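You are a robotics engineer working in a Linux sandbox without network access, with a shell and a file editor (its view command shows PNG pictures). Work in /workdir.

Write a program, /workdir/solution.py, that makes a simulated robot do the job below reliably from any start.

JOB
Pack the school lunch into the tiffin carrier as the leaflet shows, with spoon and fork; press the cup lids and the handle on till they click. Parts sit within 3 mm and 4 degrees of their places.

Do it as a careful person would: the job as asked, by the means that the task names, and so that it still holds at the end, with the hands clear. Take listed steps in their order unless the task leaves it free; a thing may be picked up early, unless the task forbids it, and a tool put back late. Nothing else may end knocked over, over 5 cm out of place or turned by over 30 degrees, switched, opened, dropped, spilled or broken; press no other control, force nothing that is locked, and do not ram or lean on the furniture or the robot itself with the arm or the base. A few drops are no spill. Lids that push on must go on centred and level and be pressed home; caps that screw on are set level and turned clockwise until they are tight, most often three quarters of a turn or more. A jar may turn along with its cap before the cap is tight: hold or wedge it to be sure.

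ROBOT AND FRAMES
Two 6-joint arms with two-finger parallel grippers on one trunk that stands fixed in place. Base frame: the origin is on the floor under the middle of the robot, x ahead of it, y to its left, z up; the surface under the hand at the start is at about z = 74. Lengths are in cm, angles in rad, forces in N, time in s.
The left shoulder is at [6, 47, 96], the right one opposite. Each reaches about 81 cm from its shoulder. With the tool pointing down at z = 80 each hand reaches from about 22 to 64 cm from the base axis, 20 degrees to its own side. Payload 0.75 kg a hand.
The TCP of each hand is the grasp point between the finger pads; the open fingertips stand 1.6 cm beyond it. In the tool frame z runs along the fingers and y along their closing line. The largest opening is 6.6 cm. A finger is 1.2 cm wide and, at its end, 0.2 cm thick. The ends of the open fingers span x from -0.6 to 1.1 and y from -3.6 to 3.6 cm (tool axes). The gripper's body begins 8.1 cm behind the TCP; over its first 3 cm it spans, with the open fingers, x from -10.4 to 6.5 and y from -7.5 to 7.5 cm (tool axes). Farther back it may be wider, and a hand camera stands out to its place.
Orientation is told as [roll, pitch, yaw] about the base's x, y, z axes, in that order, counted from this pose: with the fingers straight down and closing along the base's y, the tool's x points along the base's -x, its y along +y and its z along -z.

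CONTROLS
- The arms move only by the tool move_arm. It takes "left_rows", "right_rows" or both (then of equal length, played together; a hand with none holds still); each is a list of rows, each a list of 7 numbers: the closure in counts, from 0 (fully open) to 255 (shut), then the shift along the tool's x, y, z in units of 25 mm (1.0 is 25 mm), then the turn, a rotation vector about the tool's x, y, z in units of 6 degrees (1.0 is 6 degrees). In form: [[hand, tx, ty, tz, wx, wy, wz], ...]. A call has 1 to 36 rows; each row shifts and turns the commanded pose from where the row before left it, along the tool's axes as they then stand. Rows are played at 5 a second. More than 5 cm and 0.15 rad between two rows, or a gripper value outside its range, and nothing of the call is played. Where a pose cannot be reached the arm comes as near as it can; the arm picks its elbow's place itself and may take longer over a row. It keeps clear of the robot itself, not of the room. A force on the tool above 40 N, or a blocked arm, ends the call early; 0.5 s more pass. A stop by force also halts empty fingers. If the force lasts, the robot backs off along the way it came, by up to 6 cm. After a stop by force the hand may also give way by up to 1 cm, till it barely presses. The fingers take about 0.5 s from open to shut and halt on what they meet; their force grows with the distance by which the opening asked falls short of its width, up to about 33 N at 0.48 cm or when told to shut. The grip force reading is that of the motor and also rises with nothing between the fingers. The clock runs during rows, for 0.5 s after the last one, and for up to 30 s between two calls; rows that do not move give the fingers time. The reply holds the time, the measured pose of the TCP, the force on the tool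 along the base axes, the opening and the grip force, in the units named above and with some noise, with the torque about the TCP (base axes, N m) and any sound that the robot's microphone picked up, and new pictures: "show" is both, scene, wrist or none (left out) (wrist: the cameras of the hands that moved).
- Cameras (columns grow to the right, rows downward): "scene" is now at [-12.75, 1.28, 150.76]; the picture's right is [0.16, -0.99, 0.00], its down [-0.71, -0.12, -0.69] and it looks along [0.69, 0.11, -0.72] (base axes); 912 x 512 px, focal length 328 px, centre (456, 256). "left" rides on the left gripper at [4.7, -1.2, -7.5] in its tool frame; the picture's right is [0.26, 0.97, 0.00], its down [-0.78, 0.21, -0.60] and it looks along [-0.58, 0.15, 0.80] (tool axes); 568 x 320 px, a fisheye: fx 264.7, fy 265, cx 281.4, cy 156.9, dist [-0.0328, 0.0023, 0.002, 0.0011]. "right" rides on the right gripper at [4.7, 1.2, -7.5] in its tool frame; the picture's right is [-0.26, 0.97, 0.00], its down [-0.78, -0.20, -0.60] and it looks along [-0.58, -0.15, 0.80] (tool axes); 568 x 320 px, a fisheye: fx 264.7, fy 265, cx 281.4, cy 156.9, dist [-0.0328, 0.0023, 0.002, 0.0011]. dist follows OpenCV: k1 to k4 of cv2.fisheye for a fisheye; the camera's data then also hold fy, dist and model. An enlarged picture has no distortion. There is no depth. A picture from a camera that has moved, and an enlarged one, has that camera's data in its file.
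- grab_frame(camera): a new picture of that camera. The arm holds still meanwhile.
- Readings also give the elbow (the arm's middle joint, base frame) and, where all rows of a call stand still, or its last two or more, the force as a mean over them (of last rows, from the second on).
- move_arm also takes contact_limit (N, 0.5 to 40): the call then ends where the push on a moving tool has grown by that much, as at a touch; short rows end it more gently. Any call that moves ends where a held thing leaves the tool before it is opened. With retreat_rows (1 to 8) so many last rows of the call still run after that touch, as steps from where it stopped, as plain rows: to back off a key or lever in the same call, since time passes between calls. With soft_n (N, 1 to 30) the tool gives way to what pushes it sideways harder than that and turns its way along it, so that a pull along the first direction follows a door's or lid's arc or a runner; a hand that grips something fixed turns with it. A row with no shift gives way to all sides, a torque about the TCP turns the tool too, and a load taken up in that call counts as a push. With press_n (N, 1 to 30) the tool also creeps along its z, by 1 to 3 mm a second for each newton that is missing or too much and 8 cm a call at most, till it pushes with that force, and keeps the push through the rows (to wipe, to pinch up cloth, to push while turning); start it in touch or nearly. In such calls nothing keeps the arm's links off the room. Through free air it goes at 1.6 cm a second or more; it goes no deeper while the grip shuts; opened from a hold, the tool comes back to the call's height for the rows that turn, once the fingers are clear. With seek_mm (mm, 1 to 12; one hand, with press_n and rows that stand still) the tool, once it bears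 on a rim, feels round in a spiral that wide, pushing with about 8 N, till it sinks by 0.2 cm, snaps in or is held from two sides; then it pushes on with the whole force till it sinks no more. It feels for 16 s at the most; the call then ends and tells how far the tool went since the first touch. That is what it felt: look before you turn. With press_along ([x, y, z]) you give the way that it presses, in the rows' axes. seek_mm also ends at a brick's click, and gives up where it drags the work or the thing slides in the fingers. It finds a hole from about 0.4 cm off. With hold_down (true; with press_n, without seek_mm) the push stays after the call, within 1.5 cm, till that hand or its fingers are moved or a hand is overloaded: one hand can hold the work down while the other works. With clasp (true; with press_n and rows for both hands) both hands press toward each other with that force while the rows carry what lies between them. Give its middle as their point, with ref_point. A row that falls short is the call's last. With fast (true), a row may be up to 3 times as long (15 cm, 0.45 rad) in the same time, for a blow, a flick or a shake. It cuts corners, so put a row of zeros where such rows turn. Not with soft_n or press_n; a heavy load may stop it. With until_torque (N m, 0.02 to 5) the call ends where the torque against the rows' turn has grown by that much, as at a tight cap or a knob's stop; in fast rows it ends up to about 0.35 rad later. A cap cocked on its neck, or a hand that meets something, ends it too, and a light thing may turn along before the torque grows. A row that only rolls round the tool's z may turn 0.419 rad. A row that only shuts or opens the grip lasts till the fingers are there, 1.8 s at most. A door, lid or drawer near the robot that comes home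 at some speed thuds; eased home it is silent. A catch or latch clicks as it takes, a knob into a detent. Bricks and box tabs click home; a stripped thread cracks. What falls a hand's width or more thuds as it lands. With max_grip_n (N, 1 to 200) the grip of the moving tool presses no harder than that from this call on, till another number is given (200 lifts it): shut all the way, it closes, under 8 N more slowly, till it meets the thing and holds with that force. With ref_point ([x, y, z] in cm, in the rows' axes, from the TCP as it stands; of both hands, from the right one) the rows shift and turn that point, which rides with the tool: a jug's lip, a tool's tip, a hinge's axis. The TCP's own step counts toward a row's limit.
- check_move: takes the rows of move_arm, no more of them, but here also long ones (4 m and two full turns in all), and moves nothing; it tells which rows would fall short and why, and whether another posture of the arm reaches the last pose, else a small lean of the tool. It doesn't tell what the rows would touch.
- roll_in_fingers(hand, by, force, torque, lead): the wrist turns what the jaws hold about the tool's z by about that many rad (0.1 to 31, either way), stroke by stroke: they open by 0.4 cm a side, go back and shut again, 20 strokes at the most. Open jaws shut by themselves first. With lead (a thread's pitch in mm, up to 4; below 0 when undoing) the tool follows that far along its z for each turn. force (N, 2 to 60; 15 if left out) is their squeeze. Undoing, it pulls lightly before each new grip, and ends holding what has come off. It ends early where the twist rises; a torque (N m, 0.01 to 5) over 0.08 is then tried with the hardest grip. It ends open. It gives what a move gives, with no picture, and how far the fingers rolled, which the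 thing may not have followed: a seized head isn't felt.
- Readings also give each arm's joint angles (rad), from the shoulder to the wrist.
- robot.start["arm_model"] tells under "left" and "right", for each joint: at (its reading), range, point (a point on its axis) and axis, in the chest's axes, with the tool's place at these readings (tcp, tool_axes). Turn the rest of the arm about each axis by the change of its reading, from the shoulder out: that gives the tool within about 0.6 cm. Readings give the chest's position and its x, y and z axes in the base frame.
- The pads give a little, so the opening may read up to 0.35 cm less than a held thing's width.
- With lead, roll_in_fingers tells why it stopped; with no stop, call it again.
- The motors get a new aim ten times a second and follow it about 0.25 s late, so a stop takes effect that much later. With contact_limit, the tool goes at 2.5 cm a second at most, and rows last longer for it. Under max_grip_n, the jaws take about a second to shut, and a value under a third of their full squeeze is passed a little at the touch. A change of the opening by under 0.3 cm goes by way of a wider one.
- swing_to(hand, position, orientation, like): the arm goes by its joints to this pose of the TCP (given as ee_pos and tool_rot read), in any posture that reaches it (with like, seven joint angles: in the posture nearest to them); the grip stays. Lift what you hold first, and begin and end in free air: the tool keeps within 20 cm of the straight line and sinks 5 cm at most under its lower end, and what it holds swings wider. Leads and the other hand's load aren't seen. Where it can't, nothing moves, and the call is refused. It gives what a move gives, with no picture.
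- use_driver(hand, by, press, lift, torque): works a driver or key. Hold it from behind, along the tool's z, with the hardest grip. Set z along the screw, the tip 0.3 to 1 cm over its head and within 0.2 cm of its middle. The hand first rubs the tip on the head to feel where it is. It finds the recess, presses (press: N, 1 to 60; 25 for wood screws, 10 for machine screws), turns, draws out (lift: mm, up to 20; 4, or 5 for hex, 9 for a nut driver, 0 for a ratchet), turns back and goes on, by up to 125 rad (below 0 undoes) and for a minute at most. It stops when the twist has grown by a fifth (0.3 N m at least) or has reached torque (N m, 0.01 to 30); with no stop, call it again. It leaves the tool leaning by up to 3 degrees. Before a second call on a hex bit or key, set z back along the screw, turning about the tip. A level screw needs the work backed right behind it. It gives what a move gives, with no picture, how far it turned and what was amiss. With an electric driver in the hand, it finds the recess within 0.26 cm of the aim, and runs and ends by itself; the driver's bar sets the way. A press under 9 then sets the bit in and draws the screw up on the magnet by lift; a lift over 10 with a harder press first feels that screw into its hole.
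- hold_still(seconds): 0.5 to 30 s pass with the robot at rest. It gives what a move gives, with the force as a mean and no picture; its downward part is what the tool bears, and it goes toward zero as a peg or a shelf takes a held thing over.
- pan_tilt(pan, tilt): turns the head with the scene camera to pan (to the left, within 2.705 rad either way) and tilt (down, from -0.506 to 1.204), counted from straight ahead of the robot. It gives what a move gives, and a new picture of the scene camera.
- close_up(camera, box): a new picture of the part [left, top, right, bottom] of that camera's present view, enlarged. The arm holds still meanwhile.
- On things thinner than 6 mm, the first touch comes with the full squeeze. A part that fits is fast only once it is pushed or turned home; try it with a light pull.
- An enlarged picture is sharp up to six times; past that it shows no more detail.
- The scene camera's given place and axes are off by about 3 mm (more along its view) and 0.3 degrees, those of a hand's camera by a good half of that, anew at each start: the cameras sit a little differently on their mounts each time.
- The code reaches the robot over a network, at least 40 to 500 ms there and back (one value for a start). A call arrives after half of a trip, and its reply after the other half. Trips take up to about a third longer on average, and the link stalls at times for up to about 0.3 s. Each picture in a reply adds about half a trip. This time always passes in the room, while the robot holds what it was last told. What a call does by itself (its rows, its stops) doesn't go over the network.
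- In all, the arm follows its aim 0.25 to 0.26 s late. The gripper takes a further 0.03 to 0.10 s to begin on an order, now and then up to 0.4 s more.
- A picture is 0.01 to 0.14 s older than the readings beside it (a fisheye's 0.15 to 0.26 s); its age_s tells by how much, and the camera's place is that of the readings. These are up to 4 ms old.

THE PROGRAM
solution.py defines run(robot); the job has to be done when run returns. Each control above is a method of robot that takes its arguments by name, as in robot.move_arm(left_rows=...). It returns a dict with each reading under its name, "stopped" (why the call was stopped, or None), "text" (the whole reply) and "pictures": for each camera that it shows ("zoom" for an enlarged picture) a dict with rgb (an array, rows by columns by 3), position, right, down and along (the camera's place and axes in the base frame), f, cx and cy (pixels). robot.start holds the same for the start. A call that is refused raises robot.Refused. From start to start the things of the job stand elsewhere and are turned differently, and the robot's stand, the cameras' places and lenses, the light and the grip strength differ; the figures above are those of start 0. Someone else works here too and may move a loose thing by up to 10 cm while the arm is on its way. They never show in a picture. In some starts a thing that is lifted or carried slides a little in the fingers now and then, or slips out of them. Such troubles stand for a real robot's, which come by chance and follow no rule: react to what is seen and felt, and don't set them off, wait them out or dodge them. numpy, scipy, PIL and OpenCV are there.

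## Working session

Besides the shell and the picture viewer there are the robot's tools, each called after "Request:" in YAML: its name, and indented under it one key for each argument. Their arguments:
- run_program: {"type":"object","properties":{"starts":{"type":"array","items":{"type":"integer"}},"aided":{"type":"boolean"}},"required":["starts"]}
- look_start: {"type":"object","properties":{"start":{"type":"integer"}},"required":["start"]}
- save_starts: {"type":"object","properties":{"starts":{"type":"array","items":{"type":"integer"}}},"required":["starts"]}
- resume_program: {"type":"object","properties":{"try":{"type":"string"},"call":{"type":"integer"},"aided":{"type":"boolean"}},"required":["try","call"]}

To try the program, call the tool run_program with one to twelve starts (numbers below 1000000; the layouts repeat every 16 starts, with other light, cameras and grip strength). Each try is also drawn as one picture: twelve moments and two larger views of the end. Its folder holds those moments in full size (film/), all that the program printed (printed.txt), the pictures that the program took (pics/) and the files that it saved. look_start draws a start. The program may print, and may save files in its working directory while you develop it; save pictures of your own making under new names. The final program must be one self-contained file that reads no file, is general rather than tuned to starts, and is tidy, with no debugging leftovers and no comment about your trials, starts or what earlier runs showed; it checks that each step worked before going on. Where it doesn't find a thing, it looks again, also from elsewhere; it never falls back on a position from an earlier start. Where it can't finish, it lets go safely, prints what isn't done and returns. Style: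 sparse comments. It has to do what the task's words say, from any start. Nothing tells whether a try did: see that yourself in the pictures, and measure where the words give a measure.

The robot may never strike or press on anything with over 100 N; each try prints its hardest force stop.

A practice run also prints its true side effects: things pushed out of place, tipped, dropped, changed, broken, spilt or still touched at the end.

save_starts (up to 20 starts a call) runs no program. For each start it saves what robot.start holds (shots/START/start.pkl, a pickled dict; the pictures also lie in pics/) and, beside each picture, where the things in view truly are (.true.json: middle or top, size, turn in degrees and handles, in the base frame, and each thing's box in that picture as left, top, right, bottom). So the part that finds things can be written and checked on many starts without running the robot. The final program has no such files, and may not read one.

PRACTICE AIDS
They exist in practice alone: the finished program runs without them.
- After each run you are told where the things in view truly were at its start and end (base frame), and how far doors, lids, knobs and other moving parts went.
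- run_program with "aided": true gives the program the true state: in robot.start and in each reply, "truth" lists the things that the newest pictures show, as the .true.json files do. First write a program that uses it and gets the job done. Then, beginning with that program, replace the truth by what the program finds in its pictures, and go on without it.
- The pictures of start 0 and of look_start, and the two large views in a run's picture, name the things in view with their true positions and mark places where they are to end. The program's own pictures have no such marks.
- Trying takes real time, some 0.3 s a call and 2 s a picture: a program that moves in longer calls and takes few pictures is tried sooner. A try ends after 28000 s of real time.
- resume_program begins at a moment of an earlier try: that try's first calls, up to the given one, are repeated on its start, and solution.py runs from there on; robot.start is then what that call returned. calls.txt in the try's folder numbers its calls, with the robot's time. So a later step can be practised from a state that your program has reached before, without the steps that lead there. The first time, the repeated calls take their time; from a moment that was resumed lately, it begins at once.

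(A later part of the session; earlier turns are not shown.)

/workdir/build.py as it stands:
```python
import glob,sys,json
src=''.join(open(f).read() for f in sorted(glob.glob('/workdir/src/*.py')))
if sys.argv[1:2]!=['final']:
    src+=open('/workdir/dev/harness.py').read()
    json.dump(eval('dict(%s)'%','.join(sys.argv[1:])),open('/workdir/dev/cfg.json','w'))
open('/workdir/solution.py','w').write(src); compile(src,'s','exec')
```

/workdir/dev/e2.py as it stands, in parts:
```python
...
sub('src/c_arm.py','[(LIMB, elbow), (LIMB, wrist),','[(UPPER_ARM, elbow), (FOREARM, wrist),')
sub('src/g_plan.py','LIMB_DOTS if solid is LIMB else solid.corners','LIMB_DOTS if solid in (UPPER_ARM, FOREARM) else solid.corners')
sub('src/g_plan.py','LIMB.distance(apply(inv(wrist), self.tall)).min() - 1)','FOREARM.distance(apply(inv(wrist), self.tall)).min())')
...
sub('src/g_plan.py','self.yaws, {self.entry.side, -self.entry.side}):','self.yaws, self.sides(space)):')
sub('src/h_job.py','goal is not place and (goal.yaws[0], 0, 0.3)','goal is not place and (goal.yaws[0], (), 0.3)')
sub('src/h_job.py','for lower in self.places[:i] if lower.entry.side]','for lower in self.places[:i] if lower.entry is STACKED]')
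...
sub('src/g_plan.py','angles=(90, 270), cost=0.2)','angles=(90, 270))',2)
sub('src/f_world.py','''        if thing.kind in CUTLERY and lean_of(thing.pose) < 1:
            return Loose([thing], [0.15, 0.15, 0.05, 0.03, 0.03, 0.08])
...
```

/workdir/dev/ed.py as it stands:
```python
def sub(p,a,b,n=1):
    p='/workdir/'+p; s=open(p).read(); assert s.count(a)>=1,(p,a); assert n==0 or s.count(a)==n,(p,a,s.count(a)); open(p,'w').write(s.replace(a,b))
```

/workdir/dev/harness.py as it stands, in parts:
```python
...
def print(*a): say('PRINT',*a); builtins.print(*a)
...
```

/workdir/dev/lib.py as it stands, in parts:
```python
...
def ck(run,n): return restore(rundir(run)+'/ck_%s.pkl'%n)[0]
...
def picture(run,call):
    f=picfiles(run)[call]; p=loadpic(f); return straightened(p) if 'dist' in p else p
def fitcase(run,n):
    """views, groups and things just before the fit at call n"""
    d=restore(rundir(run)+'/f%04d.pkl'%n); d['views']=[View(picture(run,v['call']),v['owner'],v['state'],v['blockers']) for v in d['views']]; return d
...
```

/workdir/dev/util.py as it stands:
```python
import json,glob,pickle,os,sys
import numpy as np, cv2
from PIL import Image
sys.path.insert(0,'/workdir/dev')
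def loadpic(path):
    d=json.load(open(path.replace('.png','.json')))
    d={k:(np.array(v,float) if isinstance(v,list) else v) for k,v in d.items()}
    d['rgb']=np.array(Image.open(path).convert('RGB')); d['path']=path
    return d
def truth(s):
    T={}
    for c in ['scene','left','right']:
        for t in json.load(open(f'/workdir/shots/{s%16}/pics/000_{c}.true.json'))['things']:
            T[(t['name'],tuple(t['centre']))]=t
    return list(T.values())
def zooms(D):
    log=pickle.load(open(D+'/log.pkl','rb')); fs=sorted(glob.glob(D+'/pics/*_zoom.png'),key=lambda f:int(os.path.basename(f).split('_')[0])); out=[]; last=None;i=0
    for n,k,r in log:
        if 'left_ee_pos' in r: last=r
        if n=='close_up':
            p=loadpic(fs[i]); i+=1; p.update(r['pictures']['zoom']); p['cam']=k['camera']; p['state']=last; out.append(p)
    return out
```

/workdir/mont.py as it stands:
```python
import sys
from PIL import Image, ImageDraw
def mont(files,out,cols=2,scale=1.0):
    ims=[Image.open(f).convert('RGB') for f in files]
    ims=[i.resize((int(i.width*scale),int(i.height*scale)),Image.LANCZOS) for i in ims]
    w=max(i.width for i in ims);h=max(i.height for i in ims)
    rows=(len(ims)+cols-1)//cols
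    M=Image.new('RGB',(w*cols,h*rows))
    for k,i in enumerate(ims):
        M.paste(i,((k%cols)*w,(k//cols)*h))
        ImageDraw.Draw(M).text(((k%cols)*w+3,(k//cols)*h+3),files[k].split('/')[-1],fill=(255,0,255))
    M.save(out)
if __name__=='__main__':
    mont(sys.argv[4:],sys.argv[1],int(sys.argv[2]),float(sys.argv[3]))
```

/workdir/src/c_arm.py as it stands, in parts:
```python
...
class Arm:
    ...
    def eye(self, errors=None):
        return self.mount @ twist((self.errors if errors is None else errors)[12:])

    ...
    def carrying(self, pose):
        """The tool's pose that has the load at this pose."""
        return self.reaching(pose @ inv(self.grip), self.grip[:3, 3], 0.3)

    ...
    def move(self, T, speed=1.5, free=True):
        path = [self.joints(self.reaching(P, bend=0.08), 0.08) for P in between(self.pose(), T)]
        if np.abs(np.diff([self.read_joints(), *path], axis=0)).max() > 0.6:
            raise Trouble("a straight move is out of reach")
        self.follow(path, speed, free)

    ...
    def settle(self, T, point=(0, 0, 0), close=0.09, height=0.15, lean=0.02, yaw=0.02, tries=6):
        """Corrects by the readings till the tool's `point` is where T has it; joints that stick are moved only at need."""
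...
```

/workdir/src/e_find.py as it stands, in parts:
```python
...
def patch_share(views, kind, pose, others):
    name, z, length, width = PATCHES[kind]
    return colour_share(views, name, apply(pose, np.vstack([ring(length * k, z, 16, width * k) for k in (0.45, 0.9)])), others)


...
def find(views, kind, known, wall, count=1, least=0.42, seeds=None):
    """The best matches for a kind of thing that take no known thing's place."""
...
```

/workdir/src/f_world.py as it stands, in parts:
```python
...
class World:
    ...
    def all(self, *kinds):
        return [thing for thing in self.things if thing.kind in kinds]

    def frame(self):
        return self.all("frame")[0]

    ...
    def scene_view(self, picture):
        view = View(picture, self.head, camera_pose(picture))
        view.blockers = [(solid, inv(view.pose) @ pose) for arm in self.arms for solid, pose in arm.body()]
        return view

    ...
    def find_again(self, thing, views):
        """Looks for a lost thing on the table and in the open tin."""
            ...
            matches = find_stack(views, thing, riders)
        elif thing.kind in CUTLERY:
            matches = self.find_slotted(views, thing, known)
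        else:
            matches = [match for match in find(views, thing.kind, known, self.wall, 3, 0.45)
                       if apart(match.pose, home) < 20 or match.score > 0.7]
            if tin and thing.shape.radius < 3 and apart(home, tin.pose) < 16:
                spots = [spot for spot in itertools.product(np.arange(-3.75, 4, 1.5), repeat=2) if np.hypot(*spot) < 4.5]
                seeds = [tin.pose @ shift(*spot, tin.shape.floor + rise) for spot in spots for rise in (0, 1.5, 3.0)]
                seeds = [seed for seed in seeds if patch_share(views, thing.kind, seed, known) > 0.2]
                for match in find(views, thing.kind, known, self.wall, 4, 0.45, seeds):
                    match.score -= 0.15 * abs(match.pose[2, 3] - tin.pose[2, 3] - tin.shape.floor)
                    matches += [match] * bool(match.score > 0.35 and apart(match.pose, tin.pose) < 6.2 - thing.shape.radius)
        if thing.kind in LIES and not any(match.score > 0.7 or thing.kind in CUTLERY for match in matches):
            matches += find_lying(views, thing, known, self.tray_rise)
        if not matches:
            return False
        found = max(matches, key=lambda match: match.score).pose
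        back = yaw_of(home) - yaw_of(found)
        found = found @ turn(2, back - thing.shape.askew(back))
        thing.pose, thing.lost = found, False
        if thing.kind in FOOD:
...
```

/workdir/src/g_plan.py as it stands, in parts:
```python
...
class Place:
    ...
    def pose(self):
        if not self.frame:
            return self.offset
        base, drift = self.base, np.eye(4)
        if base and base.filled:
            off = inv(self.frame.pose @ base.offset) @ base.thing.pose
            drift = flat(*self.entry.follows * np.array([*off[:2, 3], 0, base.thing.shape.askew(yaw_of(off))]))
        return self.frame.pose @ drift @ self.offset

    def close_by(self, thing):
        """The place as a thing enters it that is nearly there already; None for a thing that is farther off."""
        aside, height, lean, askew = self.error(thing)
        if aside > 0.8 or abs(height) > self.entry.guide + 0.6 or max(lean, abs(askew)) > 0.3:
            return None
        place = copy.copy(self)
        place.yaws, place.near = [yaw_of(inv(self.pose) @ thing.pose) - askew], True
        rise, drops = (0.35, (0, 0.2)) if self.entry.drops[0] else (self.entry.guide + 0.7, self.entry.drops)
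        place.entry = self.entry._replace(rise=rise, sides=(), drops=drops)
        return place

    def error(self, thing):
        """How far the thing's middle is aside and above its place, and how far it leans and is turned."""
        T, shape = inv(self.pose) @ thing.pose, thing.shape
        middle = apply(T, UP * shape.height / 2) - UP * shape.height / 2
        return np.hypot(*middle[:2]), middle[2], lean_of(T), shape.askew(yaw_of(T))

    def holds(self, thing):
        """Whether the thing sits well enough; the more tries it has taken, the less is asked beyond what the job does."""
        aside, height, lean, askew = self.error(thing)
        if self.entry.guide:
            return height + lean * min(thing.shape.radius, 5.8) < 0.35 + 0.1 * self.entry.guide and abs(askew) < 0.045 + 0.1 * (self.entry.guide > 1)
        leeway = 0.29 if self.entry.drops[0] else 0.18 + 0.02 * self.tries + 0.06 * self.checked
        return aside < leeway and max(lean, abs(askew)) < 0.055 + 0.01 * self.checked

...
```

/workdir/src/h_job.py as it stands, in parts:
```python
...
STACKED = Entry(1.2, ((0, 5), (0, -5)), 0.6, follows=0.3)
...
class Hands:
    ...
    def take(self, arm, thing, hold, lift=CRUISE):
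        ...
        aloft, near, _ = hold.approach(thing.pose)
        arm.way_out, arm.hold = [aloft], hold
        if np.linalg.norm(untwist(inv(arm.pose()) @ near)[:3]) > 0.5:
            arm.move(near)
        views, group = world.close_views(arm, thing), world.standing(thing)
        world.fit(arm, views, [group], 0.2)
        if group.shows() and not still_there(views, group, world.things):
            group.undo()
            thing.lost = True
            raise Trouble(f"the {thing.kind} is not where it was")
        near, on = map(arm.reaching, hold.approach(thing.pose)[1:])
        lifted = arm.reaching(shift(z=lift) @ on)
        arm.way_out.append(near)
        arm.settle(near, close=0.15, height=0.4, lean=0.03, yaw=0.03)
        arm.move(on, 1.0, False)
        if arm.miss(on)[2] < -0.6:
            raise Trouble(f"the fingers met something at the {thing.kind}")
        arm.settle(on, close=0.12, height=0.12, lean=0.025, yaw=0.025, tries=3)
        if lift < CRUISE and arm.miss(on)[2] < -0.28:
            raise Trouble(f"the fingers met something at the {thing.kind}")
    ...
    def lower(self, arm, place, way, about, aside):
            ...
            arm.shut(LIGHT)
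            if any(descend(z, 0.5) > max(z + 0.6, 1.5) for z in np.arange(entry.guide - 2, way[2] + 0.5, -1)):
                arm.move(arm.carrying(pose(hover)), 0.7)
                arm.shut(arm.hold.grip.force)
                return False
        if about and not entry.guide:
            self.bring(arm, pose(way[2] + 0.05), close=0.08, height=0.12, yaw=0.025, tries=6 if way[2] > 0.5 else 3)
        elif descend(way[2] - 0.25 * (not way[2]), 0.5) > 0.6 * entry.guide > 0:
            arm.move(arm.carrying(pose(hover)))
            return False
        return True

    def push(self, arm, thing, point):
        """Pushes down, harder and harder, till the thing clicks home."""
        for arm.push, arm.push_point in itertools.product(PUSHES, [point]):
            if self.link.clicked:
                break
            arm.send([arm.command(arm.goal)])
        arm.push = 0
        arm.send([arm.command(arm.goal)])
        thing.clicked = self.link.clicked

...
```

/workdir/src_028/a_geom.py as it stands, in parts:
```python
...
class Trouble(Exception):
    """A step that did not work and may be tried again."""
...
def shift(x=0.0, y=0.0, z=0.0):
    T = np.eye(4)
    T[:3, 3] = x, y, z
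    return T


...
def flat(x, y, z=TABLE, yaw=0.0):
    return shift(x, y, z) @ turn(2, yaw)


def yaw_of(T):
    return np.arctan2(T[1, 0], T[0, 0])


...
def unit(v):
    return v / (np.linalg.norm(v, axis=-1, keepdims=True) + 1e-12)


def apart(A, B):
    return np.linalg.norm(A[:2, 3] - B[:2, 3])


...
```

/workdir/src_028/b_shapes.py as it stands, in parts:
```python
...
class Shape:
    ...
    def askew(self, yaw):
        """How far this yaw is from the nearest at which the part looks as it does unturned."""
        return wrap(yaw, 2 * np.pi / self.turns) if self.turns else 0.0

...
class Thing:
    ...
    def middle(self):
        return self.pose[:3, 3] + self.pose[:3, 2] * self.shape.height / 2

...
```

```bash
cd /workdir/dev; export OMP_NUM_THREADS=1 OPENBLAS_NUM_THREADS=1; cat > /tmp/e1.py <<'EOF'
from ed import sub
sub('src/g_plan.py','''        if not self.frame:
            return self.offset
        base, drift = self.base, np.eye(4)
        if base and base.filled:
            off = inv(self.frame.pose @ base.offset) @ base.thing.pose
            drift = flat(*self.entry.follows * np.array([*off[:2, 3], 0, base.thing.shape.askew(yaw_of(off))]))
''','''        return self.following(self.entry.follows) if self.frame else self.offset

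    def following(self, share):
        """The place in the frame, moved by this share of how far the part beneath is off."""
        base, drift = self.base, np.eye(4)
        if base and base.filled:
            off = inv(self.frame.pose @ base.offset) @ base.thing.pose
            drift = flat(*share * np.array([*off[:2, 3], 0, base.thing.shape.askew(yaw_of(off))]))
''')
sub('src/g_plan.py','''        aside, height, lean, askew = self.error(thing)
        if self.entry.guide:''','''        _, height, lean, askew = self.error(thing)
        if self.entry.guide:''')
sub('src/g_plan.py','''        leeway = 0.29 if self.entry.drops[0] else 0.18 + 0.02 * self.tries + 0.06 * self.checked
''','''        aside = max(apart(shift(*thing.middle()), self.following(share)) for share in (0, 1))
        leeway = (0.265 if self.entry.drops[0] else 0.22) + 0.015 * self.tries + 0.04 * self.checked
''')
sub('src/h_job.py','''            arm.move(arm.carrying(pose(hover)))
            return False
        return True
''','''            arm.move(arm.carrying(pose(hover)))
            return False
        if entry.guide == STACKED.guide:
            self.centre(arm, place.frame)
        return True

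    def centre(self, arm, frame):
        """Eases a seated part toward the frame's axis, within its play, so that the stack does not drift."""
        off = (frame.pose - arm.pose() @ arm.grip)[:2, 3]
        if np.hypot(*off) > 0.1:
            step = shift(*unit(off) * min(np.hypot(*off), 0.18), 0.18)
            arm.settle(step @ arm.pose(), arm.grip[:3, 3], close=0.06, tries=3)
''')
EOF
PYTHONPATH=. python3 /tmp/e1.py; cd ..; python3 build.py cpu=4000; grep -nE "PRINT|PLACED|TAKE|FIND|REPLY|PUT" runs/029_start67/log.txt | cut -c1-190 | sed -n 1,60p
```

```text
8:  27   93.1 TAKE left noodle tin [60.44 39.02 73.9 ] lean 0 w 0.3/2.1
18:  40  142.8 PUT noodle tin [53.74 22.71 74.4 ] way 0.35 (0, -5, 0.4) 0
32:  54  170.6 PLACED noodle tin True try 1
35:  54  170.6 TAKE left egg [31.18 30.3  74.  ] lean 6 w 5.1/6.6
37:  58  179.2 FIND handle True [41.4  23.35 74.  ] -> [44.45 17.64 73.96]
38:  58  179.2 PRINT Trying again: something has been moved.
41:  58  179.2 TAKE left egg [48.08 35.07 74.  ] lean 10 w 5.1/6.6
52:  71  212.7 PUT egg [56.15 22.65 77.2 ] way 0.00 () 0
53:  73  233.7 REPLY move_arm stopped in row 30 (left hand): the held thing left the tool; the commanded pose is now the measured one heard: thud / stopped in row 30 (left hand): the held th
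54:  73  233.7 PRINT Trying again: the left arm was stopped: stopped in row 30 (left hand): the held thing left the tool; the commanded pose is now the measured one.
57:  75  234.6 FIND egg True [53.81 23.48 92.55] -> [52.98 21.18 78.69]
58:  75  234.6 TAKE left egg [52.98 21.18 78.69] lean 6 w 4.1/4.6
61:  81  274.3 PRINT Trying again: the egg is not where it was.
65:  84  280.4 FIND egg True [52.96 21.17 78.69] -> [53.16 21.26 78.61]
66:  84  280.4 TAKE left egg [53.16 21.26 78.61] lean 6 w 4.1/4.6
69:  90  313.4 PRINT Trying again: the egg is not where it was.
73:  93  319.4 FIND egg True [53.11 21.24 78.61] -> [53.06 21.12 78.68]
74:  93  319.4 TAKE left egg [53.06 21.12 78.68] lean 0 w 4.1/4.6
77:  99  353.6 PRINT Trying again: the egg is not where it was.
81: 102  359.5 FIND egg False [53.11 21.15 78.68] -> [53.11 21.15 78.68]
82: 104  372.8 FIND egg True [53.11 21.15 78.68] -> [54.42 21.59 77.2 ]
83: 104  372.8 TAKE left egg [54.42 21.59 77.2 ] lean 6 w 4.1/4.6
93: 117  422.2 PUT egg [53. 39. 74.] way 3.14 () 0
102: 126  443.4 TAKE left egg [53. 39. 74.] lean 6 w 5.1/6.6
113: 138  464.7 PUT egg [56.13 22.65 77.2 ] way 0.00 () 0
125: 151  488.0 PLACED egg True try 7
128: 151  488.0 TAKE left egg [31.18 30.3  74.  ] lean 14 w 5.1/6.6
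139: 165  514.7 PUT egg [51.25 22.69 77.2 ] way 0.00 () 0
152: 179  535.5 PLACED egg True try 1
155: 179  535.5 TAKE left plain tin [56.79 53.75 74.01] lean 0 w 0.3/2.1
165: 191  562.5 PUT plain tin [53.63 22.67 79.4 ] way 0.00 (0, -5, 0.4) 0
179: 206  589.1 PLACED plain tin True try 1
182: 206  589.1 TAKE left sauce cup [45.22  5.9  74.  ] lean 21 w 4.4/6.2
193: 219  615.8 PUT sauce cup [53.79 19.91 80.2 ] way 0.87 () 0
207: 235  643.4 PLACED sauce cup True try 1
210: 235  643.4 TAKE left stew cup [33.44  2.34 74.  ] lean 21 w 4.4/6.2
218: 246  675.6 REPLY move_arm stopped in row 8 (left hand): the held thing left the tool; the commanded pose is now the measured one stopped in row 8 (left hand): the held thing left the to
219: 246  675.6 PRINT Trying again: the left arm was stopped: stopped in row 8 (left hand): the held thing left the tool; the commanded pose is now the measured one.
223: 250  679.3 FIND stew cup False [33.27  2.4  80.74] -> [33.27  2.4  80.74]
224: 252  685.8 FIND stew cup True [33.27  2.4  80.74] -> [31.94  3.69 74.  ]
225: 252  685.8 TAKE left stew cup [31.94  3.69 74.  ] lean 8 w 4.4/6.2
236: 266  718.7 PUT stew cup [53.7  25.36 80.2 ] way 4.01 () 0
251: 279  745.1 PLACED stew cup True try 2
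254: 279  745.1 TAKE left cup lid [32.2  13.12 74.  ] lean 8 w 5.0/6.6
265: 291  775.3 PUT cup lid [53.54 19.91 82.4 ] way 0.52 () 0
272: 300  792.8 REPLY move_arm None heard: snap
280: 306  799.2 PLACED cup lid True try 1
283: 307  835.3 TAKE right cup lid [ 33.52 -15.78  74.  ] lean 8 w 5.0/6.6
294: 322  858.0 PUT cup lid [33.  8. 74.] way 5.41 () 0
303: 332  882.5 TAKE left cup lid [33.  8. 74.] lean 8 w 5.0/6.6
314: 345  908.4 PUT cup lid [53.6  25.41 82.4 ] way 3.14 () 0
321: 358  931.4 REPLY move_arm None heard: snap
329: 364  937.6 PLACED cup lid True try 2
332: 364  937.6 TAKE left divided tin [59.91  5.94 73.99] lean 30 w 0.3/2.1
343: 379  964.8 PUT divided tin [53.72 22.69 84.4 ] way 1.57 (0, 5, 0.4) 0
360: 397  996.3 PLACED divided tin True try 1
363: 397  996.3 TAKE left fritter [29.36 44.75 74.  ] lean 15 w 3.4/5.2
374: 410 1046.0 PUT fritter [55.86 20.41 85.2 ] way 3.67 () 1.2
386: 422 1068.0 PLACED fritter True try 1
389: 422 1068.0 TAKE left fritter [38.54 48.75 74.4 ] lean 15 w 3.4/5.2
```

```bash
cd /workdir/dev; export OMP_NUM_THREADS=1 OPENBLAS_NUM_THREADS=1; sed -n 56,92p ../runs/029_start67/log.txt | cut -c1-250; cat lib.py | sed -n 1,200p | grep -nE "^def |^class "; cd ..; python3 mont.py pics/a.png 1 0.8 runs/029_start67/f0079.jpg runs/029_start67/f0081.jpg 2>&1 | tail -1; ls runs/029_start67/f00[7-9]*.jpg
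```

```text
  74  234.6 CHECKPOINT 74 done 1 cpu 99 04:36 MB 499
  75  234.6 FIND egg True [53.81 23.48 92.55] -> [52.98 21.18 78.69]
  75  234.6 TAKE left egg [52.98 21.18 78.69] lean 6 w 4.1/4.6
  79  274.3   fit f0079 cam [-0.09 -0.07 0.02 | -0.0 0.3 -0.1]
  81  274.3   fit f0081 cam [-0.04 0.03 -0.01 | -0.0 -0.0 -0.0] egg 0.42/145 [0.02 0.01 0.01 | 0.4 0.2 0.3]
  81  274.3 PRINT Trying again: the egg is not where it was.
  83  280.4   move z10.8 [0.00 -0.05 0.14 | -0.1 0.0 -0.2] F [-5.5, 3.6, 0.8]
  83  280.4 TRUTH frame [52.9, 22.5, 83.8] yaw -90.0 tilt 0.0 mine [53.67 22.69] -90.1 | egg [1.2 0.7] z[3.2 5.1] yaw -154 tilt 0 | noodle tin [ 0.1 -0.1] z[0.4 6. ] yaw 109 tilt 0
  83  280.4 CHECKPOINT 83 done 1 cpu 131 04:37 MB 499
  84  280.4 FIND egg True [52.96 21.17 78.69] -> [53.16 21.26 78.61]
  84  280.4 TAKE left egg [53.16 21.26 78.61] lean 6 w 4.1/4.6
  88  313.4   fit f0088 cam [-0.01 -0.11 0.10 | -0.1 0.2 -0.2]
  90  313.4   fit f0090 cam [0.00 0.00 0.00 | -0.0 -0.0 0.0] egg 0.48/144 [0.02 -0.03 -0.04 | -1.1 1.2 -8.3]
  90  313.4 PRINT Trying again: the egg is not where it was.
  92  319.4   move z10.7 [-0.00 -0.04 0.03 | -0.1 0.1 0.1] F [2.4, -0.9, -4.3]
  92  319.4 TRUTH frame [52.9, 22.5, 83.8] yaw -90.0 tilt 0.0 mine [53.61 22.67] -89.6 | egg [1.2 0.7] z[3.2 5.1] yaw -154 tilt 0 | noodle tin [ 0.1 -0.1] z[0.4 6. ] yaw 109 tilt 0
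  92  319.4 CHECKPOINT 92 done 1 cpu 162 04:39 MB 499
  93  319.4 FIND egg True [53.11 21.24 78.61] -> [53.06 21.12 78.68]
  93  319.4 TAKE left egg [53.06 21.12 78.68] lean 0 w 4.1/4.6
  97  353.6   fit f0097 cam [-0.09 -0.12 0.07 | -0.0 0.3 0.1]
  99  353.6   fit f0099 cam [-0.01 0.02 0.01 | -0.0 -0.0 -0.0] egg 0.47/150 [-0.06 0.01 -0.06 | 0.6 1.2 0.5]
  99  353.6 PRINT Trying again: the egg is not where it was.
 101  359.5   move z10.8 [-0.01 0.06 0.07 | -0.0 0.1 0.1] F [-4.6, 1.4, 1.0]
 101  359.5 TRUTH frame [52.9, 22.5, 83.8] yaw -90.0 tilt 0.0 mine [53.68 22.69] -90.3 | egg [1.2 0.7] z[3.2 5.1] yaw -154 tilt 0 | noodle tin [ 0.1 -0.1] z[0.4 6. ] yaw 109 tilt 0
 101  359.5 CHECKPOINT 101 done 1 cpu 217 04:41 MB 499
 102  359.5 FIND egg False [53.11 21.15 78.68] -> [53.11 21.15 78.68]
 104  372.8 FIND egg True [53.11 21.15 78.68] -> [54.42 21.59 77.2 ]
 104  372.8 TAKE left egg [54.42 21.59 77.2 ] lean 6 w 4.1/4.6
 108  410.2   fit f0108 cam [0.19 0.05 -0.05 | -0.1 -0.0 -0.1]
 110  410.2   fit f0110 cam [-0.11 0.01 0.08 | 0.0 -0.1 -0.0] egg 0.85/150 [0.10 -0.08 -0.00 | -2.5 -1.3 -8.2]
 112  415.7   settle True 2 [-0.01 -0.01 0.19 | -0.0 0.0 -0.1]
 113  417.9   move z6.1 [0.03 -0.06 -0.04 | -0.1 -0.2 0.3] F [-8.9, 3.8, 2.3]
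 113  417.9   settle True 0 [0.03 -0.06 -0.04 | -0.1 -0.2 0.3]
 114  419.8   shut 3.97 6.6
 115  422.2   move z12.6 [0.11 -0.07 0.21 | -0.0 -0.1 -0.0] F [1.2, 1.1, -4.3]
 117  422.2   fit f0117 cam [-0.01 -0.04 -0.03 | 0.0 0.0 0.0] egg 0.80/88 [-0.04 0.01 0.04 | 0.1 -0.0 0.1]
 117  422.2   grip off [-0.10 0.03 0.09 | -0.1 -0.2 -0.2] gap 3.97
7:def show(view,things,others=(),k=1,crop=None):
18:def sheet(ims,path='/workdir/pics/a.png',W=1600):
26:def true_things(s):
34:def Head(): return Camera([0.35, 0.35, 0.6, 0.006, 0.006, 0.006])
35:class FakeRobot:
38:def restore(path):
44:def rundir(run): return glob.glob('/workdir/runs/%s'%run+'*'*('_' not in run))[0]
45:def ck(run,n): return restore(rundir(run)+'/ck_%s.pkl'%n)[0]
47:def picfiles(run):
50:def picture(run,call):
52:def fitcase(run,n):
55:def fmt(T): x=untwist(T); return '[%.2f %.2f %.2f | %.1f %.1f %.1f]'%(*x[:3],*np.degrees(x[3:]))
56:def draw_solid(im,view,solid,pose,k=1):
61:def plan_view(world,k=6,extra=()):
70:def played(run,job,call,side='left'):
77:def logof(run): return pickle.load(open(rundir(run)+'/log.pkl','rb'))
78:def begin_views(run):
runs/029_start67/f0071.jpg
runs/029_start67/f0079.jpg
runs/029_start67/f0081.jpg
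runs/029_start67/f0088.jpg
runs/029_start67/f0090.jpg
runs/029_start67/f0097.jpg
runs/029_start67/f0099.jpg
```

```bash
cd /workdir; cat src/e_find.py; sed -n 1,200p dev/lib.py
```

```text
# ---------------------------------------------------------------- finding the things

AREA = 22.0, 76.0, -26.0, 70.0
COUNTS = {"frame": 1, "noodle tin": 1, "divided tin": 1, "plain tin": 1, "lid": 1, "stand": 1, "handle": 1, "egg": 2,
          "fritter": 4, "sauce cup": 1, "stew cup": 1, "cup lid": 2, "tray": 1}
FOOD = "egg", "fritter"
CUTLERY = "spoon", "fork"
# How things lie that have fallen over.
LIES = {"handle": shift(0, 2.4, 1.34) @ turn(0, 1.705), "spoon": shift(-6.5, 0, 0.125) @ turn(1, 1.56),
        "fork": shift(-6.5, 0, 0.125) @ turn(1, np.pi / 2)}
# A patch of colour on a thing: its name, height and half sizes.
PATCHES = {"fritter": ("fritter", 1.45, 1.4, 1.4), "egg": ("yolk", 1.9, 1.1, 1.1), "sauce cup": ("sauce", 2.8, 1.7, 1.7),
           "stew cup": ("stew", 2.8, 1.7, 1.7), "cup lid": ("teal", 1.2, 2.1, 2.1), "closed cup": ("teal", 3.7, 2.1, 2.1),
           "noodle tin": ("noodle", 4.5, 3.5, 3.5), "handle": ("black", 4.0, 3.2, 0.6),
           "stand": ("wood", 3.0, 2.0, 5.0), "tray": ("steel", 0.3, 10.0, 6.3)}


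def resting(thing, slide=0.3, bed=None):
    """A thing that stands on a bed, given by its likely height and the doubt about that; food may also lean."""
    height, lean = thing.pose[2, 3] - TABLE, 0.04 * (thing.kind == "egg")
    bed, rise = bed or ((height, 0.01) if thing.lies() else (height, 0.25) if height > 1.2
                        else (0.15, 0.25) if thing.kind in FOOD else (0, 0.03))
    likely = np.r_[0, 0, bed - height, np.cross(thing.pose[:3, 2], UP) * (lean_of(thing.pose) < 0.5)]
    spread = [slide, slide, rise, lean, lean, 0.3 * slide * bool(thing.shape.turns)]
    return Loose([thing], spread, shift(*thing.pose[:3, 3]), likely=likely)


def slotted(piece, slot):
    """A spoon or fork that stands in a slot, which sets its turn."""
    off = inv(piece.pose) @ slot
    off = off @ turn(2, piece.shape.askew(yaw_of(off)) - yaw_of(off))
    return Loose([piece], [0.15, 0.15, 0.05, 0.03, 0.05, 0.005], likely=untwist(off))


def seated(thing, entry):
    """A part that has been let go in its place."""
    rise, lean = (0.25, 0.04) if entry.guide else (0.06, 0.03 * (thing.kind == "egg"))
    return Loose([thing], [0.3, 0.3, rise, lean, lean, 0.01 if thing.kind in CUTLERY else 0.1 * bool(thing.shape.turns)])


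def colour_seeds(view, kind):
    name, z, length, width = PATCHES[kind]
    step = 0.2 if length < 4 else 0.4
    grid = np.stack(np.meshgrid(np.arange(*AREA[:2], step), np.arange(*AREA[2:], step), TABLE + z), -1)[:, :, 0]
    mask, table = (np.float32(view.pick(view.colour(colour) & view.filled, view.project(grid))) for colour in (name, "table"))
    mask, norm, count = (mask - table, np.inf, 1) if kind == "tray" else (mask, 2, COUNTS[kind] + 7)
    n = int((max(length, width) + 3) / step)
    x, y = np.meshgrid(*[np.arange(-n, n + 1) * step] * 2)
    yaws, fits = np.arange(0, np.pi, 0.2) if length != width else [0], []
    for yaw in yaws:
        u, v = x * np.cos(yaw) + y * np.sin(yaw), y * np.cos(yaw) - x * np.sin(yaw)
        inner, near, far = (np.linalg.norm([u / (length + k), v / (width + k)], norm, axis=0) < 1 for k in (0, 1, 2.5))
        fits.append(cv2.filter2D(mask, -1, inner / inner.sum() - (far & ~near) / (far & ~near).sum()))
    on_table = np.minimum(cv2.GaussianBlur(table, (0, 0), (3 + width) / step) / 0.35, 1)
    best = cv2.GaussianBlur(np.max(fits, axis=0), (0, 0), 1.5) * on_table
    best[grid[..., 0] > AREA[1] - 2 * max(0, width - 2.5)] = 0
    top = (best == cv2.dilate(best, np.ones((int(3 / step) | 1,) * 2))) & (best > 0.2)
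    seeds = sorted(zip(-best[top], map(tuple, grid[top]), np.argmax(fits, axis=0)[top]))[:count]
    return [flat(*point[:2], yaw=yaws[i]) for _, point, i in seeds]


def ring_seeds(view, kind):
    found = []
    for x, y in itertools.product(np.arange(AREA[0] + 7, AREA[1], 7.0), np.arange(AREA[2] + 5, AREA[3], 7.0)):
        thing = Thing("plain tin" if "tin" in kind else "lid", flat(x, y))
        found.append((scan([view], thing, 3.6, 0.4), thing.pose))
    return [pose for score, pose in sorted(found, key=lambda item: -item[0])[:9] if score > 0]


def colour_share(views, name, points, others=(), unseen=0.5):
    hits = np.concatenate([view.pick(view.colour(name), view.project(points[view.sees(points, others)])) for view in views])
    return hits.mean() if len(hits) > 4 else unseen


def patch_share(views, kind, pose, others):
    name, z, length, width = PATCHES[kind]
    return colour_share(views, name, apply(pose, np.vstack([ring(length * k, z, 16, width * k) for k in (0.45, 0.9)])), others)


def edge_share(views, thing, others, chosen):
    hits = [np.zeros(0)]
    for view in views:
        marks = view.outline(thing, others)
        marks = marks[chosen(marks)]
        if len(marks):
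            offsets, strength = view.peaks(*view.normals(thing.pose, marks)[1:], marks[:, 9:], 3)
            hits.append(((strength > 0.3) & (np.abs(offsets) < 1.5)).any(1))
    return np.concatenate(hits).sum() / (sum(map(len, hits)) + 1)


def likeness(views, group, others=()):
    """How well a fitted thing's edges and colours agree with the pictures, from 0 to 1."""
    thing = group.things[0]
    others = [other for other in others if other is not thing]
    score = 0.5 + group.support / 2 if thing.kind == "tray" else group.support * min(1, group.count / 25)
    length, width = thing.shape.corners.max(0)[:2] + 1
    around = apply(thing.pose, ring(length, 0, 40, width) * (1.15 if thing.kind == "tray" else 1))
    if thing.lies():
        around = thing.middle() * [1, 1, 0] + ring(9, TABLE, 40)
        score *= min(1, 0.3 + colour_share(views, "table", around, [thing, *others]) / 0.6)
    if thing.kind in CUTLERY:
        score *= min(1, edge_share(views, thing, others, lambda marks: marks[:, 2] > 9) / 0.6)
        score *= 1 - 0.6 * thing.lies() * colour_share(views, "table", apply(thing.pose, segment(UP, UP * 10.5, 0.3)), others)
    elif thing.kind not in FOOD and thing.pose[2, 3] < TABLE + 0.3:
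        score *= min(1, 0.3 + colour_share(views, "table", around, [thing, *others]) / 0.6)
    if thing.kind in PATCHES:
        score *= min(1, patch_share(views, thing.kind, thing.pose, others) / (0.35 if thing.kind in ("stew cup", "tray") else 0.6))
    elif "tin" in thing.kind:
        score *= 1 - patch_share(views, "noodle tin", thing.pose, others)
    if thing.kind == "egg":
        score *= min(1, 0.3 + colour_share(views, "white", apply(thing.pose, ring(2.1, 1.9, 24, 1.7)), others) / 0.5)
    if thing.kind == "stew cup":
        wall = apply(thing.pose, np.vstack([ring(2.3, z, 24) for z in (1.0, 1.7, 2.4)]))
        score *= 1 - 0.7 * colour_share(views, "bright", wall, [thing, *others], 0)
    if thing.kind == "divided tin":
        score *= min(1, edge_share(views, thing, others, lambda marks: np.isclose(marks[:, 2], DIVIDER)) / 0.6)
    return score


def still_there(views, group, others):
    """Whether a known thing's edges show where it is expected, or else its edges and colours together."""
    return group.support > (0.3 if group.things[0].kind in ("stand", "tray") else 0.55) or likeness(views, group, others) > 0.33


def overlap(a, b):
    if "tray" in (a.kind, b.kind) and a.kind != b.kind or apart(a.pose, b.pose) > a.shape.radius + b.shape.radius:
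        return False
    if a.pose[2, 3] > TABLE + 2 and (b.shape.radius > 5 or abs(a.pose[2, 3] - b.pose[2, 3]) > 1):
        return False
    return any((one.shape.hull.distance(apply(inv(one.pose), other.dots())) < -0.35).mean() > 0.04
               for one, other in ((a, b), (b, a))) or apart(a.pose, b.pose) < 1.5


def in_line(views, a, b):
    """Whether two things of one kind show at the same spot in all pictures."""
    return a.kind == b.kind and all(np.linalg.norm(np.cross(unit(a.middle() - view.eye), b.middle() - view.eye)) < 1.2 for view in views)


def find(views, kind, known, wall, count=1, least=0.42, seeds=None):
    """The best matches for a kind of thing that take no known thing's place."""
    shape, found = SHAPES[kind], []
    turn_step = min(0.3, 0.5 / shape.radius)
    yaws = np.arange(0, 2 * np.pi / shape.turns, turn_step) if shape.turns else np.zeros(1)
    if kind in ("tray", "stand", "handle"):
        yaws = np.arange(-0.35, 0.36, turn_step)
    for view in views:
        for seed in (colour_seeds if kind in PATCHES else ring_seeds)(view, kind) if seeds is None else seeds:
            taken = (np.linalg.norm((seed - other.pose)[:3, 3]) < 1.5 and "tray" not in (kind, other.kind) for other in known)
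            if seed[1, 3] > wall or any(taken):
                continue
            thing = Thing(kind, seed)
            scan([view], thing, {"tray": 1.2, "stand": 2.4, "handle": 1.6, "noodle tin": 2.4}.get(kind, 0.8), 0.4, yaws)
            scan([view], thing, 0.45, 0.15, np.linspace(-0.6, 0.6, 5) * turn_step if shape.turns else (0,), known)
            group = resting(thing)
            adjust(views, [group], known, reach=0.15)
            thing.score = likeness(views, group, known) * (thing.dots()[:, 1].max() < wall + 2)
            found.append(thing)
    chosen = []
    for thing in sorted(found, key=lambda thing: -thing.score):
        if thing.score > least and not any(overlap(thing, other) or in_line(views, thing, other) for other in [*known, *chosen]):
            chosen.append(thing)
    return chosen[:count]


def find_lying(views, lost, known, beds):
    """The matches for a thing that has fallen over near where it was lost; `beds` tells what a pose would be raised by."""
    seeds, matches = [], []
    for x, y in lost.middle()[:2] + list(itertools.product(np.arange(-16, 17, 8.0), repeat=2)):
        if AREA[0] < x < AREA[1]:
            thing = Thing(lost.kind, flat(x, y) @ LIES[lost.kind])
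            seeds.append((scan(views, thing, 4, 0.4, np.arange(0, 2 * np.pi, 0.14)), thing))
    for (_, seed), turned in itertools.product(sorted(seeds, key=first)[-6:], (0, np.pi)):
        thing = Thing(lost.kind, beds(seed.middle()) @ seed.pose)
        scan(views, thing, 1.2, 0.15, turned + np.linspace(-0.1, 0.1, 7), known)
        group = resting(thing)
        adjust(views, [group], known, reach=0.15)
        thing.score = likeness(views, group, known)
        matches += [thing] * bool(thing.score > 0.55 and group.count > 75 and not any(overlap(thing, other) for other in known))
    return matches


def find_stack(views, frame, riders):
    """The matches for a frame with things in it: where it was, and where its edges fit best round about."""
    stack, matches = Thing("frame", frame.pose), []
    stack.shape = copy.copy(frame.shape)
    for part in riders:
        if part.shape.radius > 5:
            stack.shape.take_in(part.shape, inv(frame.pose) @ part.pose)
    for reach, step, yaws in ((1.2, 0.2, np.arange(-0.3, 0.31, 0.04)), (11, 0.4, np.arange(-0.8, 0.81, 0.05))):
        match = copy.copy(stack)
        scan(views, match, reach, step, yaws)
        group = resting(match)
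        adjust(views, [group])
        match.score = group.support
        matches += [match] * bool(group.count > 250 and group.support > 0.58)
    return matches


def left_edge(view):
    """The y at which the table's colour ends on the left."""
    x, y = np.meshgrid(np.arange(30, 80.0), np.arange(50, 85, 0.2), indexing="ij")
    yellow = view.pick(view.lab, view.project(np.dstack([x, y, np.full_like(x, TABLE)])))[..., 2]
    step = cv2.filter2D(yellow, -1, np.repeat([[0.2, -0.2]], 5, axis=1), borderType=cv2.BORDER_REPLICATE)
    return y[0, np.clip(step, 0, 5).mean(0).argmax()]


def clutter(view, things, wall):
    """Dots on all that may stand on the table besides the known things: what hides it, as high as that reaches."""
    free = np.uint8(view.colour("table"))
    for thing in things:
        for piece in [thing.shape.corners] if thing.kind != "frame" else thing.shape.pieces + [ring(6, 0)]:
            outline = cv2.convexHull(np.int32(view.project(apply(thing.pose, piece)) + 0.5))
            cv2.fillConvexPoly(free, outline, 1)
            cv2.polylines(free, [outline], True, 1, int(view.f / 45))
    free = cv2.morphologyEx(cv2.medianBlur(free, 3), cv2.MORPH_CLOSE, np.ones((3, 3)))
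    grid = np.stack(np.meshgrid(np.arange(28, 88.0, 1.5), np.arange(-42, wall - 2, 1.5), np.arange(0.2, 33, 1.5) + TABLE), -1)
    taken = np.cumprod(view.pick(free, view.project(grid)) == 0, axis=2) > 0
    return grid[taken & ~binary_erosion(taken, border_value=1)]
import glob,sys,os,pickle,time,json
sys.path.insert(0,'/workdir/dev')
for _f in sorted(glob.glob('/workdir/src/*.py')): exec(compile(open(_f).read(),_f,'exec'))
from util import loadpic,truth,zooms
from PIL import Image
np.set_printoptions(linewidth=200,suppress=True,precision=2)
def show(view,things,others=(),k=1,crop=None):
    im=np.clip(cv2.cvtColor(view.hsv,cv2.COLOR_HSV2RGB)*255,0,255).astype(np.uint8); im=cv2.resize(im,None,fx=k,fy=k,interpolation=cv2.INTER_CUBIC)
    allp=[]
    for t in things:
        m=view.outline(t,[*things,*others])
        if len(m)==0: continue
        P,u,n=view.normals(t.pose,m); o,s=view.peaks(u,n,m[:,9:],3); ok=((s>.2)&(abs(o)<np.maximum(1.1,.06*view.f/view.depth(P))[:,None])).any(1); allp.append(u)
        for p,g in zip((u+.5)*k-.5,ok): im[int(p[1]+.5):int(p[1]+.5)+1+(k>1.9),int(p[0]+.5):int(p[0]+.5)+1+(k>1.9)]=(0,255,0) if g else (255,0,255)
    if crop and allp:
        u=np.vstack(allp)*k; a=np.maximum(u.min(0)-crop,0).astype(int); b=(u.max(0)+crop).astype(int); im=im[a[1]:b[1],a[0]:b[0]]
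    return im
def sheet(ims,path='/workdir/pics/a.png',W=1600):
    rows=[[]]
    for im in ims:
        if sum(i.shape[1]+4 for i in rows[-1])+im.shape[1]>W and rows[-1]: rows.append([])
        rows[-1].append(im)
    R=[np.hstack([np.pad(i,((0,max(j.shape[0] for j in r)-i.shape[0]),(0,4),(0,0))) for i in r]) for r in rows]
    w=max(i.shape[1] for i in R); Image.fromarray(np.vstack([np.pad(i,((0,4),(0,w-i.shape[1]),(0,0))) for i in R])).save(path)
KIND={'tiffin carrier frame':'frame','tiffin carrier lid':'lid','boiled egg half':'egg','sweet rice fritter':'fritter','tiffin spoon':'spoon','tiffin fork':'fork','carrier handle':'handle'}
def true_things(s):
    out=[]
    for t in truth(s):
        k=KIND.get(t['name'],t['name'])
        if k not in SHAPES: continue
        c=t['centre']; z=t['foot_top_z'][0] if t['tilt']<4 else c[2]-SHAPES[k].height/2
        out.append(Thing(k,flat(c[0],c[1],z,np.radians(t['yaw']))))
    return out
def Head(): return Camera([0.35, 0.35, 0.6, 0.006, 0.006, 0.006])
class FakeRobot:
    class Refused(Exception): pass
    def __init__(s,start): s.start=start
def restore(path):
    class U(pickle.Unpickler):
        def persistent_load(s,p):
            if p[0]=='solid': o=Solid.__new__(Solid); o.planes,o.corners=p[1:]; return o
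            return SHAPES[p[1]] if p[0]=='shape' else globals()[p[1]](*p[2]) if p[0]=='tuple' else globals()[p[1]]
    return U(open(path,'rb')).load()
def rundir(run): return glob.glob('/workdir/runs/%s'%run+'*'*('_' not in run))[0]
def ck(run,n): return restore(rundir(run)+'/ck_%s.pkl'%n)[0]
@functools.lru_cache(None)
def picfiles(run):
    log=pickle.load(open(rundir(run)+'/log.pkl','rb')); cs=[e[0] for e in log if e[1] in('close_up','grab_frame','pan_tilt')]
    fs=sorted(glob.glob(rundir(run)+'/pics/*.png'),key=lambda f:int(os.path.basename(f).split('_')[0])); return dict(zip(cs[::-1],fs[::-1]))
def picture(run,call):
    f=picfiles(run)[call]; p=loadpic(f); return straightened(p) if 'dist' in p else p
def fitcase(run,n):
    """views, groups and things just before the fit at call n"""
    d=restore(rundir(run)+'/f%04d.pkl'%n); d['views']=[View(picture(run,v['call']),v['owner'],v['state'],v['blockers']) for v in d['views']]; return d
def fmt(T): x=untwist(T); return '[%.2f %.2f %.2f | %.1f %.1f %.1f]'%(*x[:3],*np.degrees(x[3:]))
def draw_solid(im,view,solid,pose,k=1):
    for planes in solid.planes:
        P=solid.corners[np.abs((planes[:,:3]@solid.corners.T+planes[:,3:]).max(0))<2e-3]
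        cv2.polylines(im,[cv2.convexHull(np.int32((view.project(apply(pose,P))+.5)*k))],True,(0,255,255),1)
    return im
def plan_view(world,k=6,extra=()):
    im=np.full((70*k,135*k,3),255,np.uint8); px=lambda p:(int((90-p[1])*k),int((90-p[0])*k))
    for x in range(20,91,10): cv2.line(im,px((x,90)),px((x,-45)),(220,220,220)); cv2.putText(im,str(x),px((x,90)),0,.4,(0,0,0))
    for y in range(-40,91,10): cv2.line(im,px((90,y)),px((20,y)),(220,220,220)); cv2.putText(im,str(y),px((21,y)),0,.4,(0,0,0))
    c=world.clutter
    for p in c[np.argsort(c[:,2])]: h=min(1,(p[2]-74)/30); cv2.circle(im,px(p),k//2,(int(255*h),int(200*(1-h)),int(255*(1-h))),-1)
    for t in world.things:
        for p in t.dots(): cv2.circle(im,px(p),0,(0,0,0),-1)
    return im
def played(run,job,call,side='left'):
    """commanded tool poses (true frame) of a call, rebuilt backwards from its final reading"""
    log=pickle.load(open(rundir(run)+'/log.pkl','rb')); e=[e for e in log if e[0]==call][0]; arm=job.arms[side=='right']
    job.link.now=e[3]; T=arm.read_pose(); out=[]
    for row in e[2][side+'_rows'][::-1]:
        out.append(arm.solve(T)); T=T@inv(twist(np.array(row[1:])*np.repeat([2.5,np.radians(6)],3)))
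    return [arm.solve(T)]+out[::-1]
def logof(run): return pickle.load(open(rundir(run)+'/log.pkl','rb'))
def begin_views(run):
    n=min(int(f.split('_')[-1][:-4]) for f in glob.glob(rundir(run)+'/ck_*')); J=ck(run,n); W=J.world; V=[]; now=J.link.now
    for c,name,k,r in logof(run):
        if c>n: break
        if 'left_ee_pos' in r: J.link.now=r
        if name=='pan_tilt': pass
        elif name=='close_up' and not V: V.append(W.scene_view(picture(run,c)))
        elif name=='grab_frame':
            a=J.arms[k['camera']=='right']; V.append(View(picture(run,c),a,a.read_joints(),[(a.solid(pieces=3),inv(a.eye()))]))
    J.link.now=now
    return J,V
```

```bash
cd /workdir/dev; export OMP_NUM_THREADS=1 OPENBLAS_NUM_THREADS=1; cat > /tmp/e1.py <<'EOF'
from ed import sub
sub('src/f_world.py','''                seeds = [tin.pose @ shift(*spot, tin.shape.floor + rise) for spot in spots for rise in (0, 1.5, 3.0)]
                seeds = [seed for seed in seeds if patch_share(views, thing.kind, seed, known) > 0.2]
                for match in find(views, thing.kind, known, self.wall, 4, 0.45, seeds):
                    match.score -= 0.15 * abs(match.pose[2, 3] - tin.pose[2, 3] - tin.shape.floor)
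                    matches += [match] * bool(match.score > 0.35 and apart(match.pose, tin.pose) < 6.2 - thing.shape.radius)
''','''                for rise in (0, 1.5, 3.0):
                    seeds = [tin.pose @ shift(*spot, tin.shape.floor + rise) for spot in spots]
                    seeds = [seed for seed in seeds if patch_share(views, thing.kind, seed, known) > 0.2]
                    for match in find(views, thing.kind, known, self.wall, 4, 0.45, seeds):
                        match.score -= 0.15 * abs(match.pose[2, 3] - tin.pose[2, 3] - tin.shape.floor)
                        matches += [match] * bool(match.score > 0.35 and apart(match.pose, tin.pose) < 6.2 - thing.shape.radius)
''')
sub('src/h_job.py','''            thing.lost = True
            raise Trouble(f"the {thing.kind} is not where it was")
        near, on''','''            thing.lost = True
            world.find_again(thing, views)
            raise Trouble(f"the {thing.kind} is not where it was")
        near, on''')
EOF
PYTHONPATH=. python3 /tmp/e1.py; cat > t109.py <<'EOF'
from lib import *
run='029_start67'
J=ck(run,74); W=J.world; t=[e for e in W.all('egg') if e.lost][0]
v=W.scene_view(picture(run,75)); t0=time.time(); print(W.find_again(t,[v]),t.pose[:3,3],np.degrees(yaw_of(t.pose)),time.time()-t0)
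d=fitcase(run,81); J=ck(run,83); W=J.world; t=[e for e in W.all('egg') if e.lost][0]; t0=time.time()
print(W.find_again(t,d['views']),t.pose[:3,3],np.degrees(yaw_of(t.pose)),time.time()-t0)
EOF
python3 t109.py; grep -B14 -A16 "cup lid is not where" ../runs/029_start74/log.txt | cut -c1-230
```

```text
True [54.42 21.59 77.2 ] 123.65288521749505 7.697349786758423
True [54.47 21.53 77.18] 115.72992382381746 7.346655368804932
 244  561.1   move z9.9 [0.09 -0.04 -0.05 | -0.0 -0.3 -0.1] F [1.2, -1.1, 4.1]
 246  563.8   settle True 2 [-0.01 -0.03 -0.02 | 0.0 0.1 0.3]
 246  563.8   lower True (0, 0)
 248  567.1   move z13.1 [0.15 -0.05 0.29 | -0.4 -0.5 -0.0] F [0.0, -0.3, -4.5]
 250  567.1   fit f0250 cam [0.02 0.01 0.02 | 0.0 0.0 0.1] frame 0.86/365 [0.00 -0.01 0.00 | -0.0 0.0 -0.0] plain tin 0.77/217 [-0.02 -0.00 -0.00 | 0.0 -0.0 0.0] stew cup 0.85/148 [0.03 0.05 0.07 | 0.0 -0.0 -0.0] sauce cup 0.87/11
 250  567.1   error stew cup [-0.03 -0.04  0.07] aside 0.05 h 0.07 lean 0.0 yaw 0.0
 250  567.1   error sauce cup [0.05 0.   0.  ] aside 0.05 h 0.00 lean 0.0 yaw 0.0
 250  567.1 PLACED stew cup True try 1
 250  567.1 TRUTH frame [53.6, 23.1, 83.8] yaw -91.0 tilt 0.0 mine [53.28 23.39] -91.5 | plain tin [ 0.1 -0.2] z[ 5.4 11. ] yaw 123 tilt 0 | stew cup [-2.7  -0.15] z[6.2 9.3] yaw 152 tilt 0 | sauce cup [ 2.8  -0.25] z[6.2 9.3] yaw
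 250  567.1 CHECKPOINT 250 done 6 cpu 330 04:50 MB 480
 250  567.1 TAKE left cup lid [31.72 11.84 74.01] lean 8 w 5.0/6.6
 254  586.7   fit f0254 cam [-0.14 -0.17 0.12 | -0.2 0.2 -0.1] fritter 1.00/54 [0.42 0.22 -0.34 | -0.0 0.0 0.0]
 255  590.9   move z5.4 [0.07 -0.06 0.07 | -0.3 0.1 -0.0] F [0.6, -2.1, 3.8]
 257  590.9   fit f0257 cam [0.00 0.00 0.00 | 0.0 0.0 0.0] cup lid 0.00/118 [-0.00 0.00 -0.01 | 0.0 0.0 0.0]
 257  590.9 PRINT Trying again: the cup lid is not where it was.
 259  594.7   move z8.1 [-0.00 -0.09 -0.02 | -0.2 -0.1 0.1] F [-1.2, -0.2, -4.2]
 259  594.7 TRUTH frame [53.6, 23.1, 83.8] yaw -91.0 tilt 0.0 mine [53.29 23.37] -91.5 | plain tin [ 0.1 -0.2] z[ 5.4 11. ] yaw 123 tilt 0 | stew cup [-2.7  -0.15] z[6.2 9.3] yaw 152 tilt 0 | sauce cup [ 2.8  -0.25] z[6.2 9.3] yaw
 259  594.7 CHECKPOINT 259 done 6 cpu 343 04:51 MB 480
 260  594.7 FIND cup lid True [31.71 11.84 74.01] -> [31.39 20.65 74.  ]
 260  594.7 TAKE left cup lid [34.24  2.43 73.99] lean 8 w 5.0/6.6
 264  607.7   fit f0264 cam [-0.05 -0.15 0.04 | -0.1 0.1 -0.1]
 265  611.5   move z5.4 [-0.11 -0.04 -0.02 | -0.0 0.2 0.0] F [0.5, -0.6, 2.2]
 267  611.5   fit f0267 cam [-0.03 -0.00 0.10 | 0.0 -0.0 -0.0] cup lid 0.82/117 [-0.03 -0.02 -0.01 | -0.0 -0.0 0.0]
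 268  613.3   settle True 1 [-0.03 0.02 0.10 | -0.0 -0.2 0.2]
 269  615.4   move z2.2 [-0.04 -0.08 -0.04 | -0.3 0.0 -0.1] F [-5.1, 8.1, 3.5]
 269  615.4   settle True 0 [-0.04 -0.08 -0.04 | -0.3 0.0 -0.1]
 270  618.1   shut 5.02 9.6
 271  620.4   move z8.7 [-0.18 -0.16 0.20 | -0.1 0.1 -0.6] F [0.8, 0.9, -4.2]
 273  620.4   fit f0273 cam [-0.01 0.07 -0.03 | -0.0 0.0 0.0] cup lid 0.77/87 [-0.16 -0.02 0.05 | 0.1 -1.0 -0.0]
 273  620.4   grip off [0.05 -0.01 0.10 | 0.4 -0.7 0.4] gap 5.02
 273  620.4 PUT cup lid [53.09 20.54 82.4 ] way 0.52 () 0
```

```bash
cd /workdir; python3 build.py cpu=4000; cp -r src src_030
```

```text
(no output)
```

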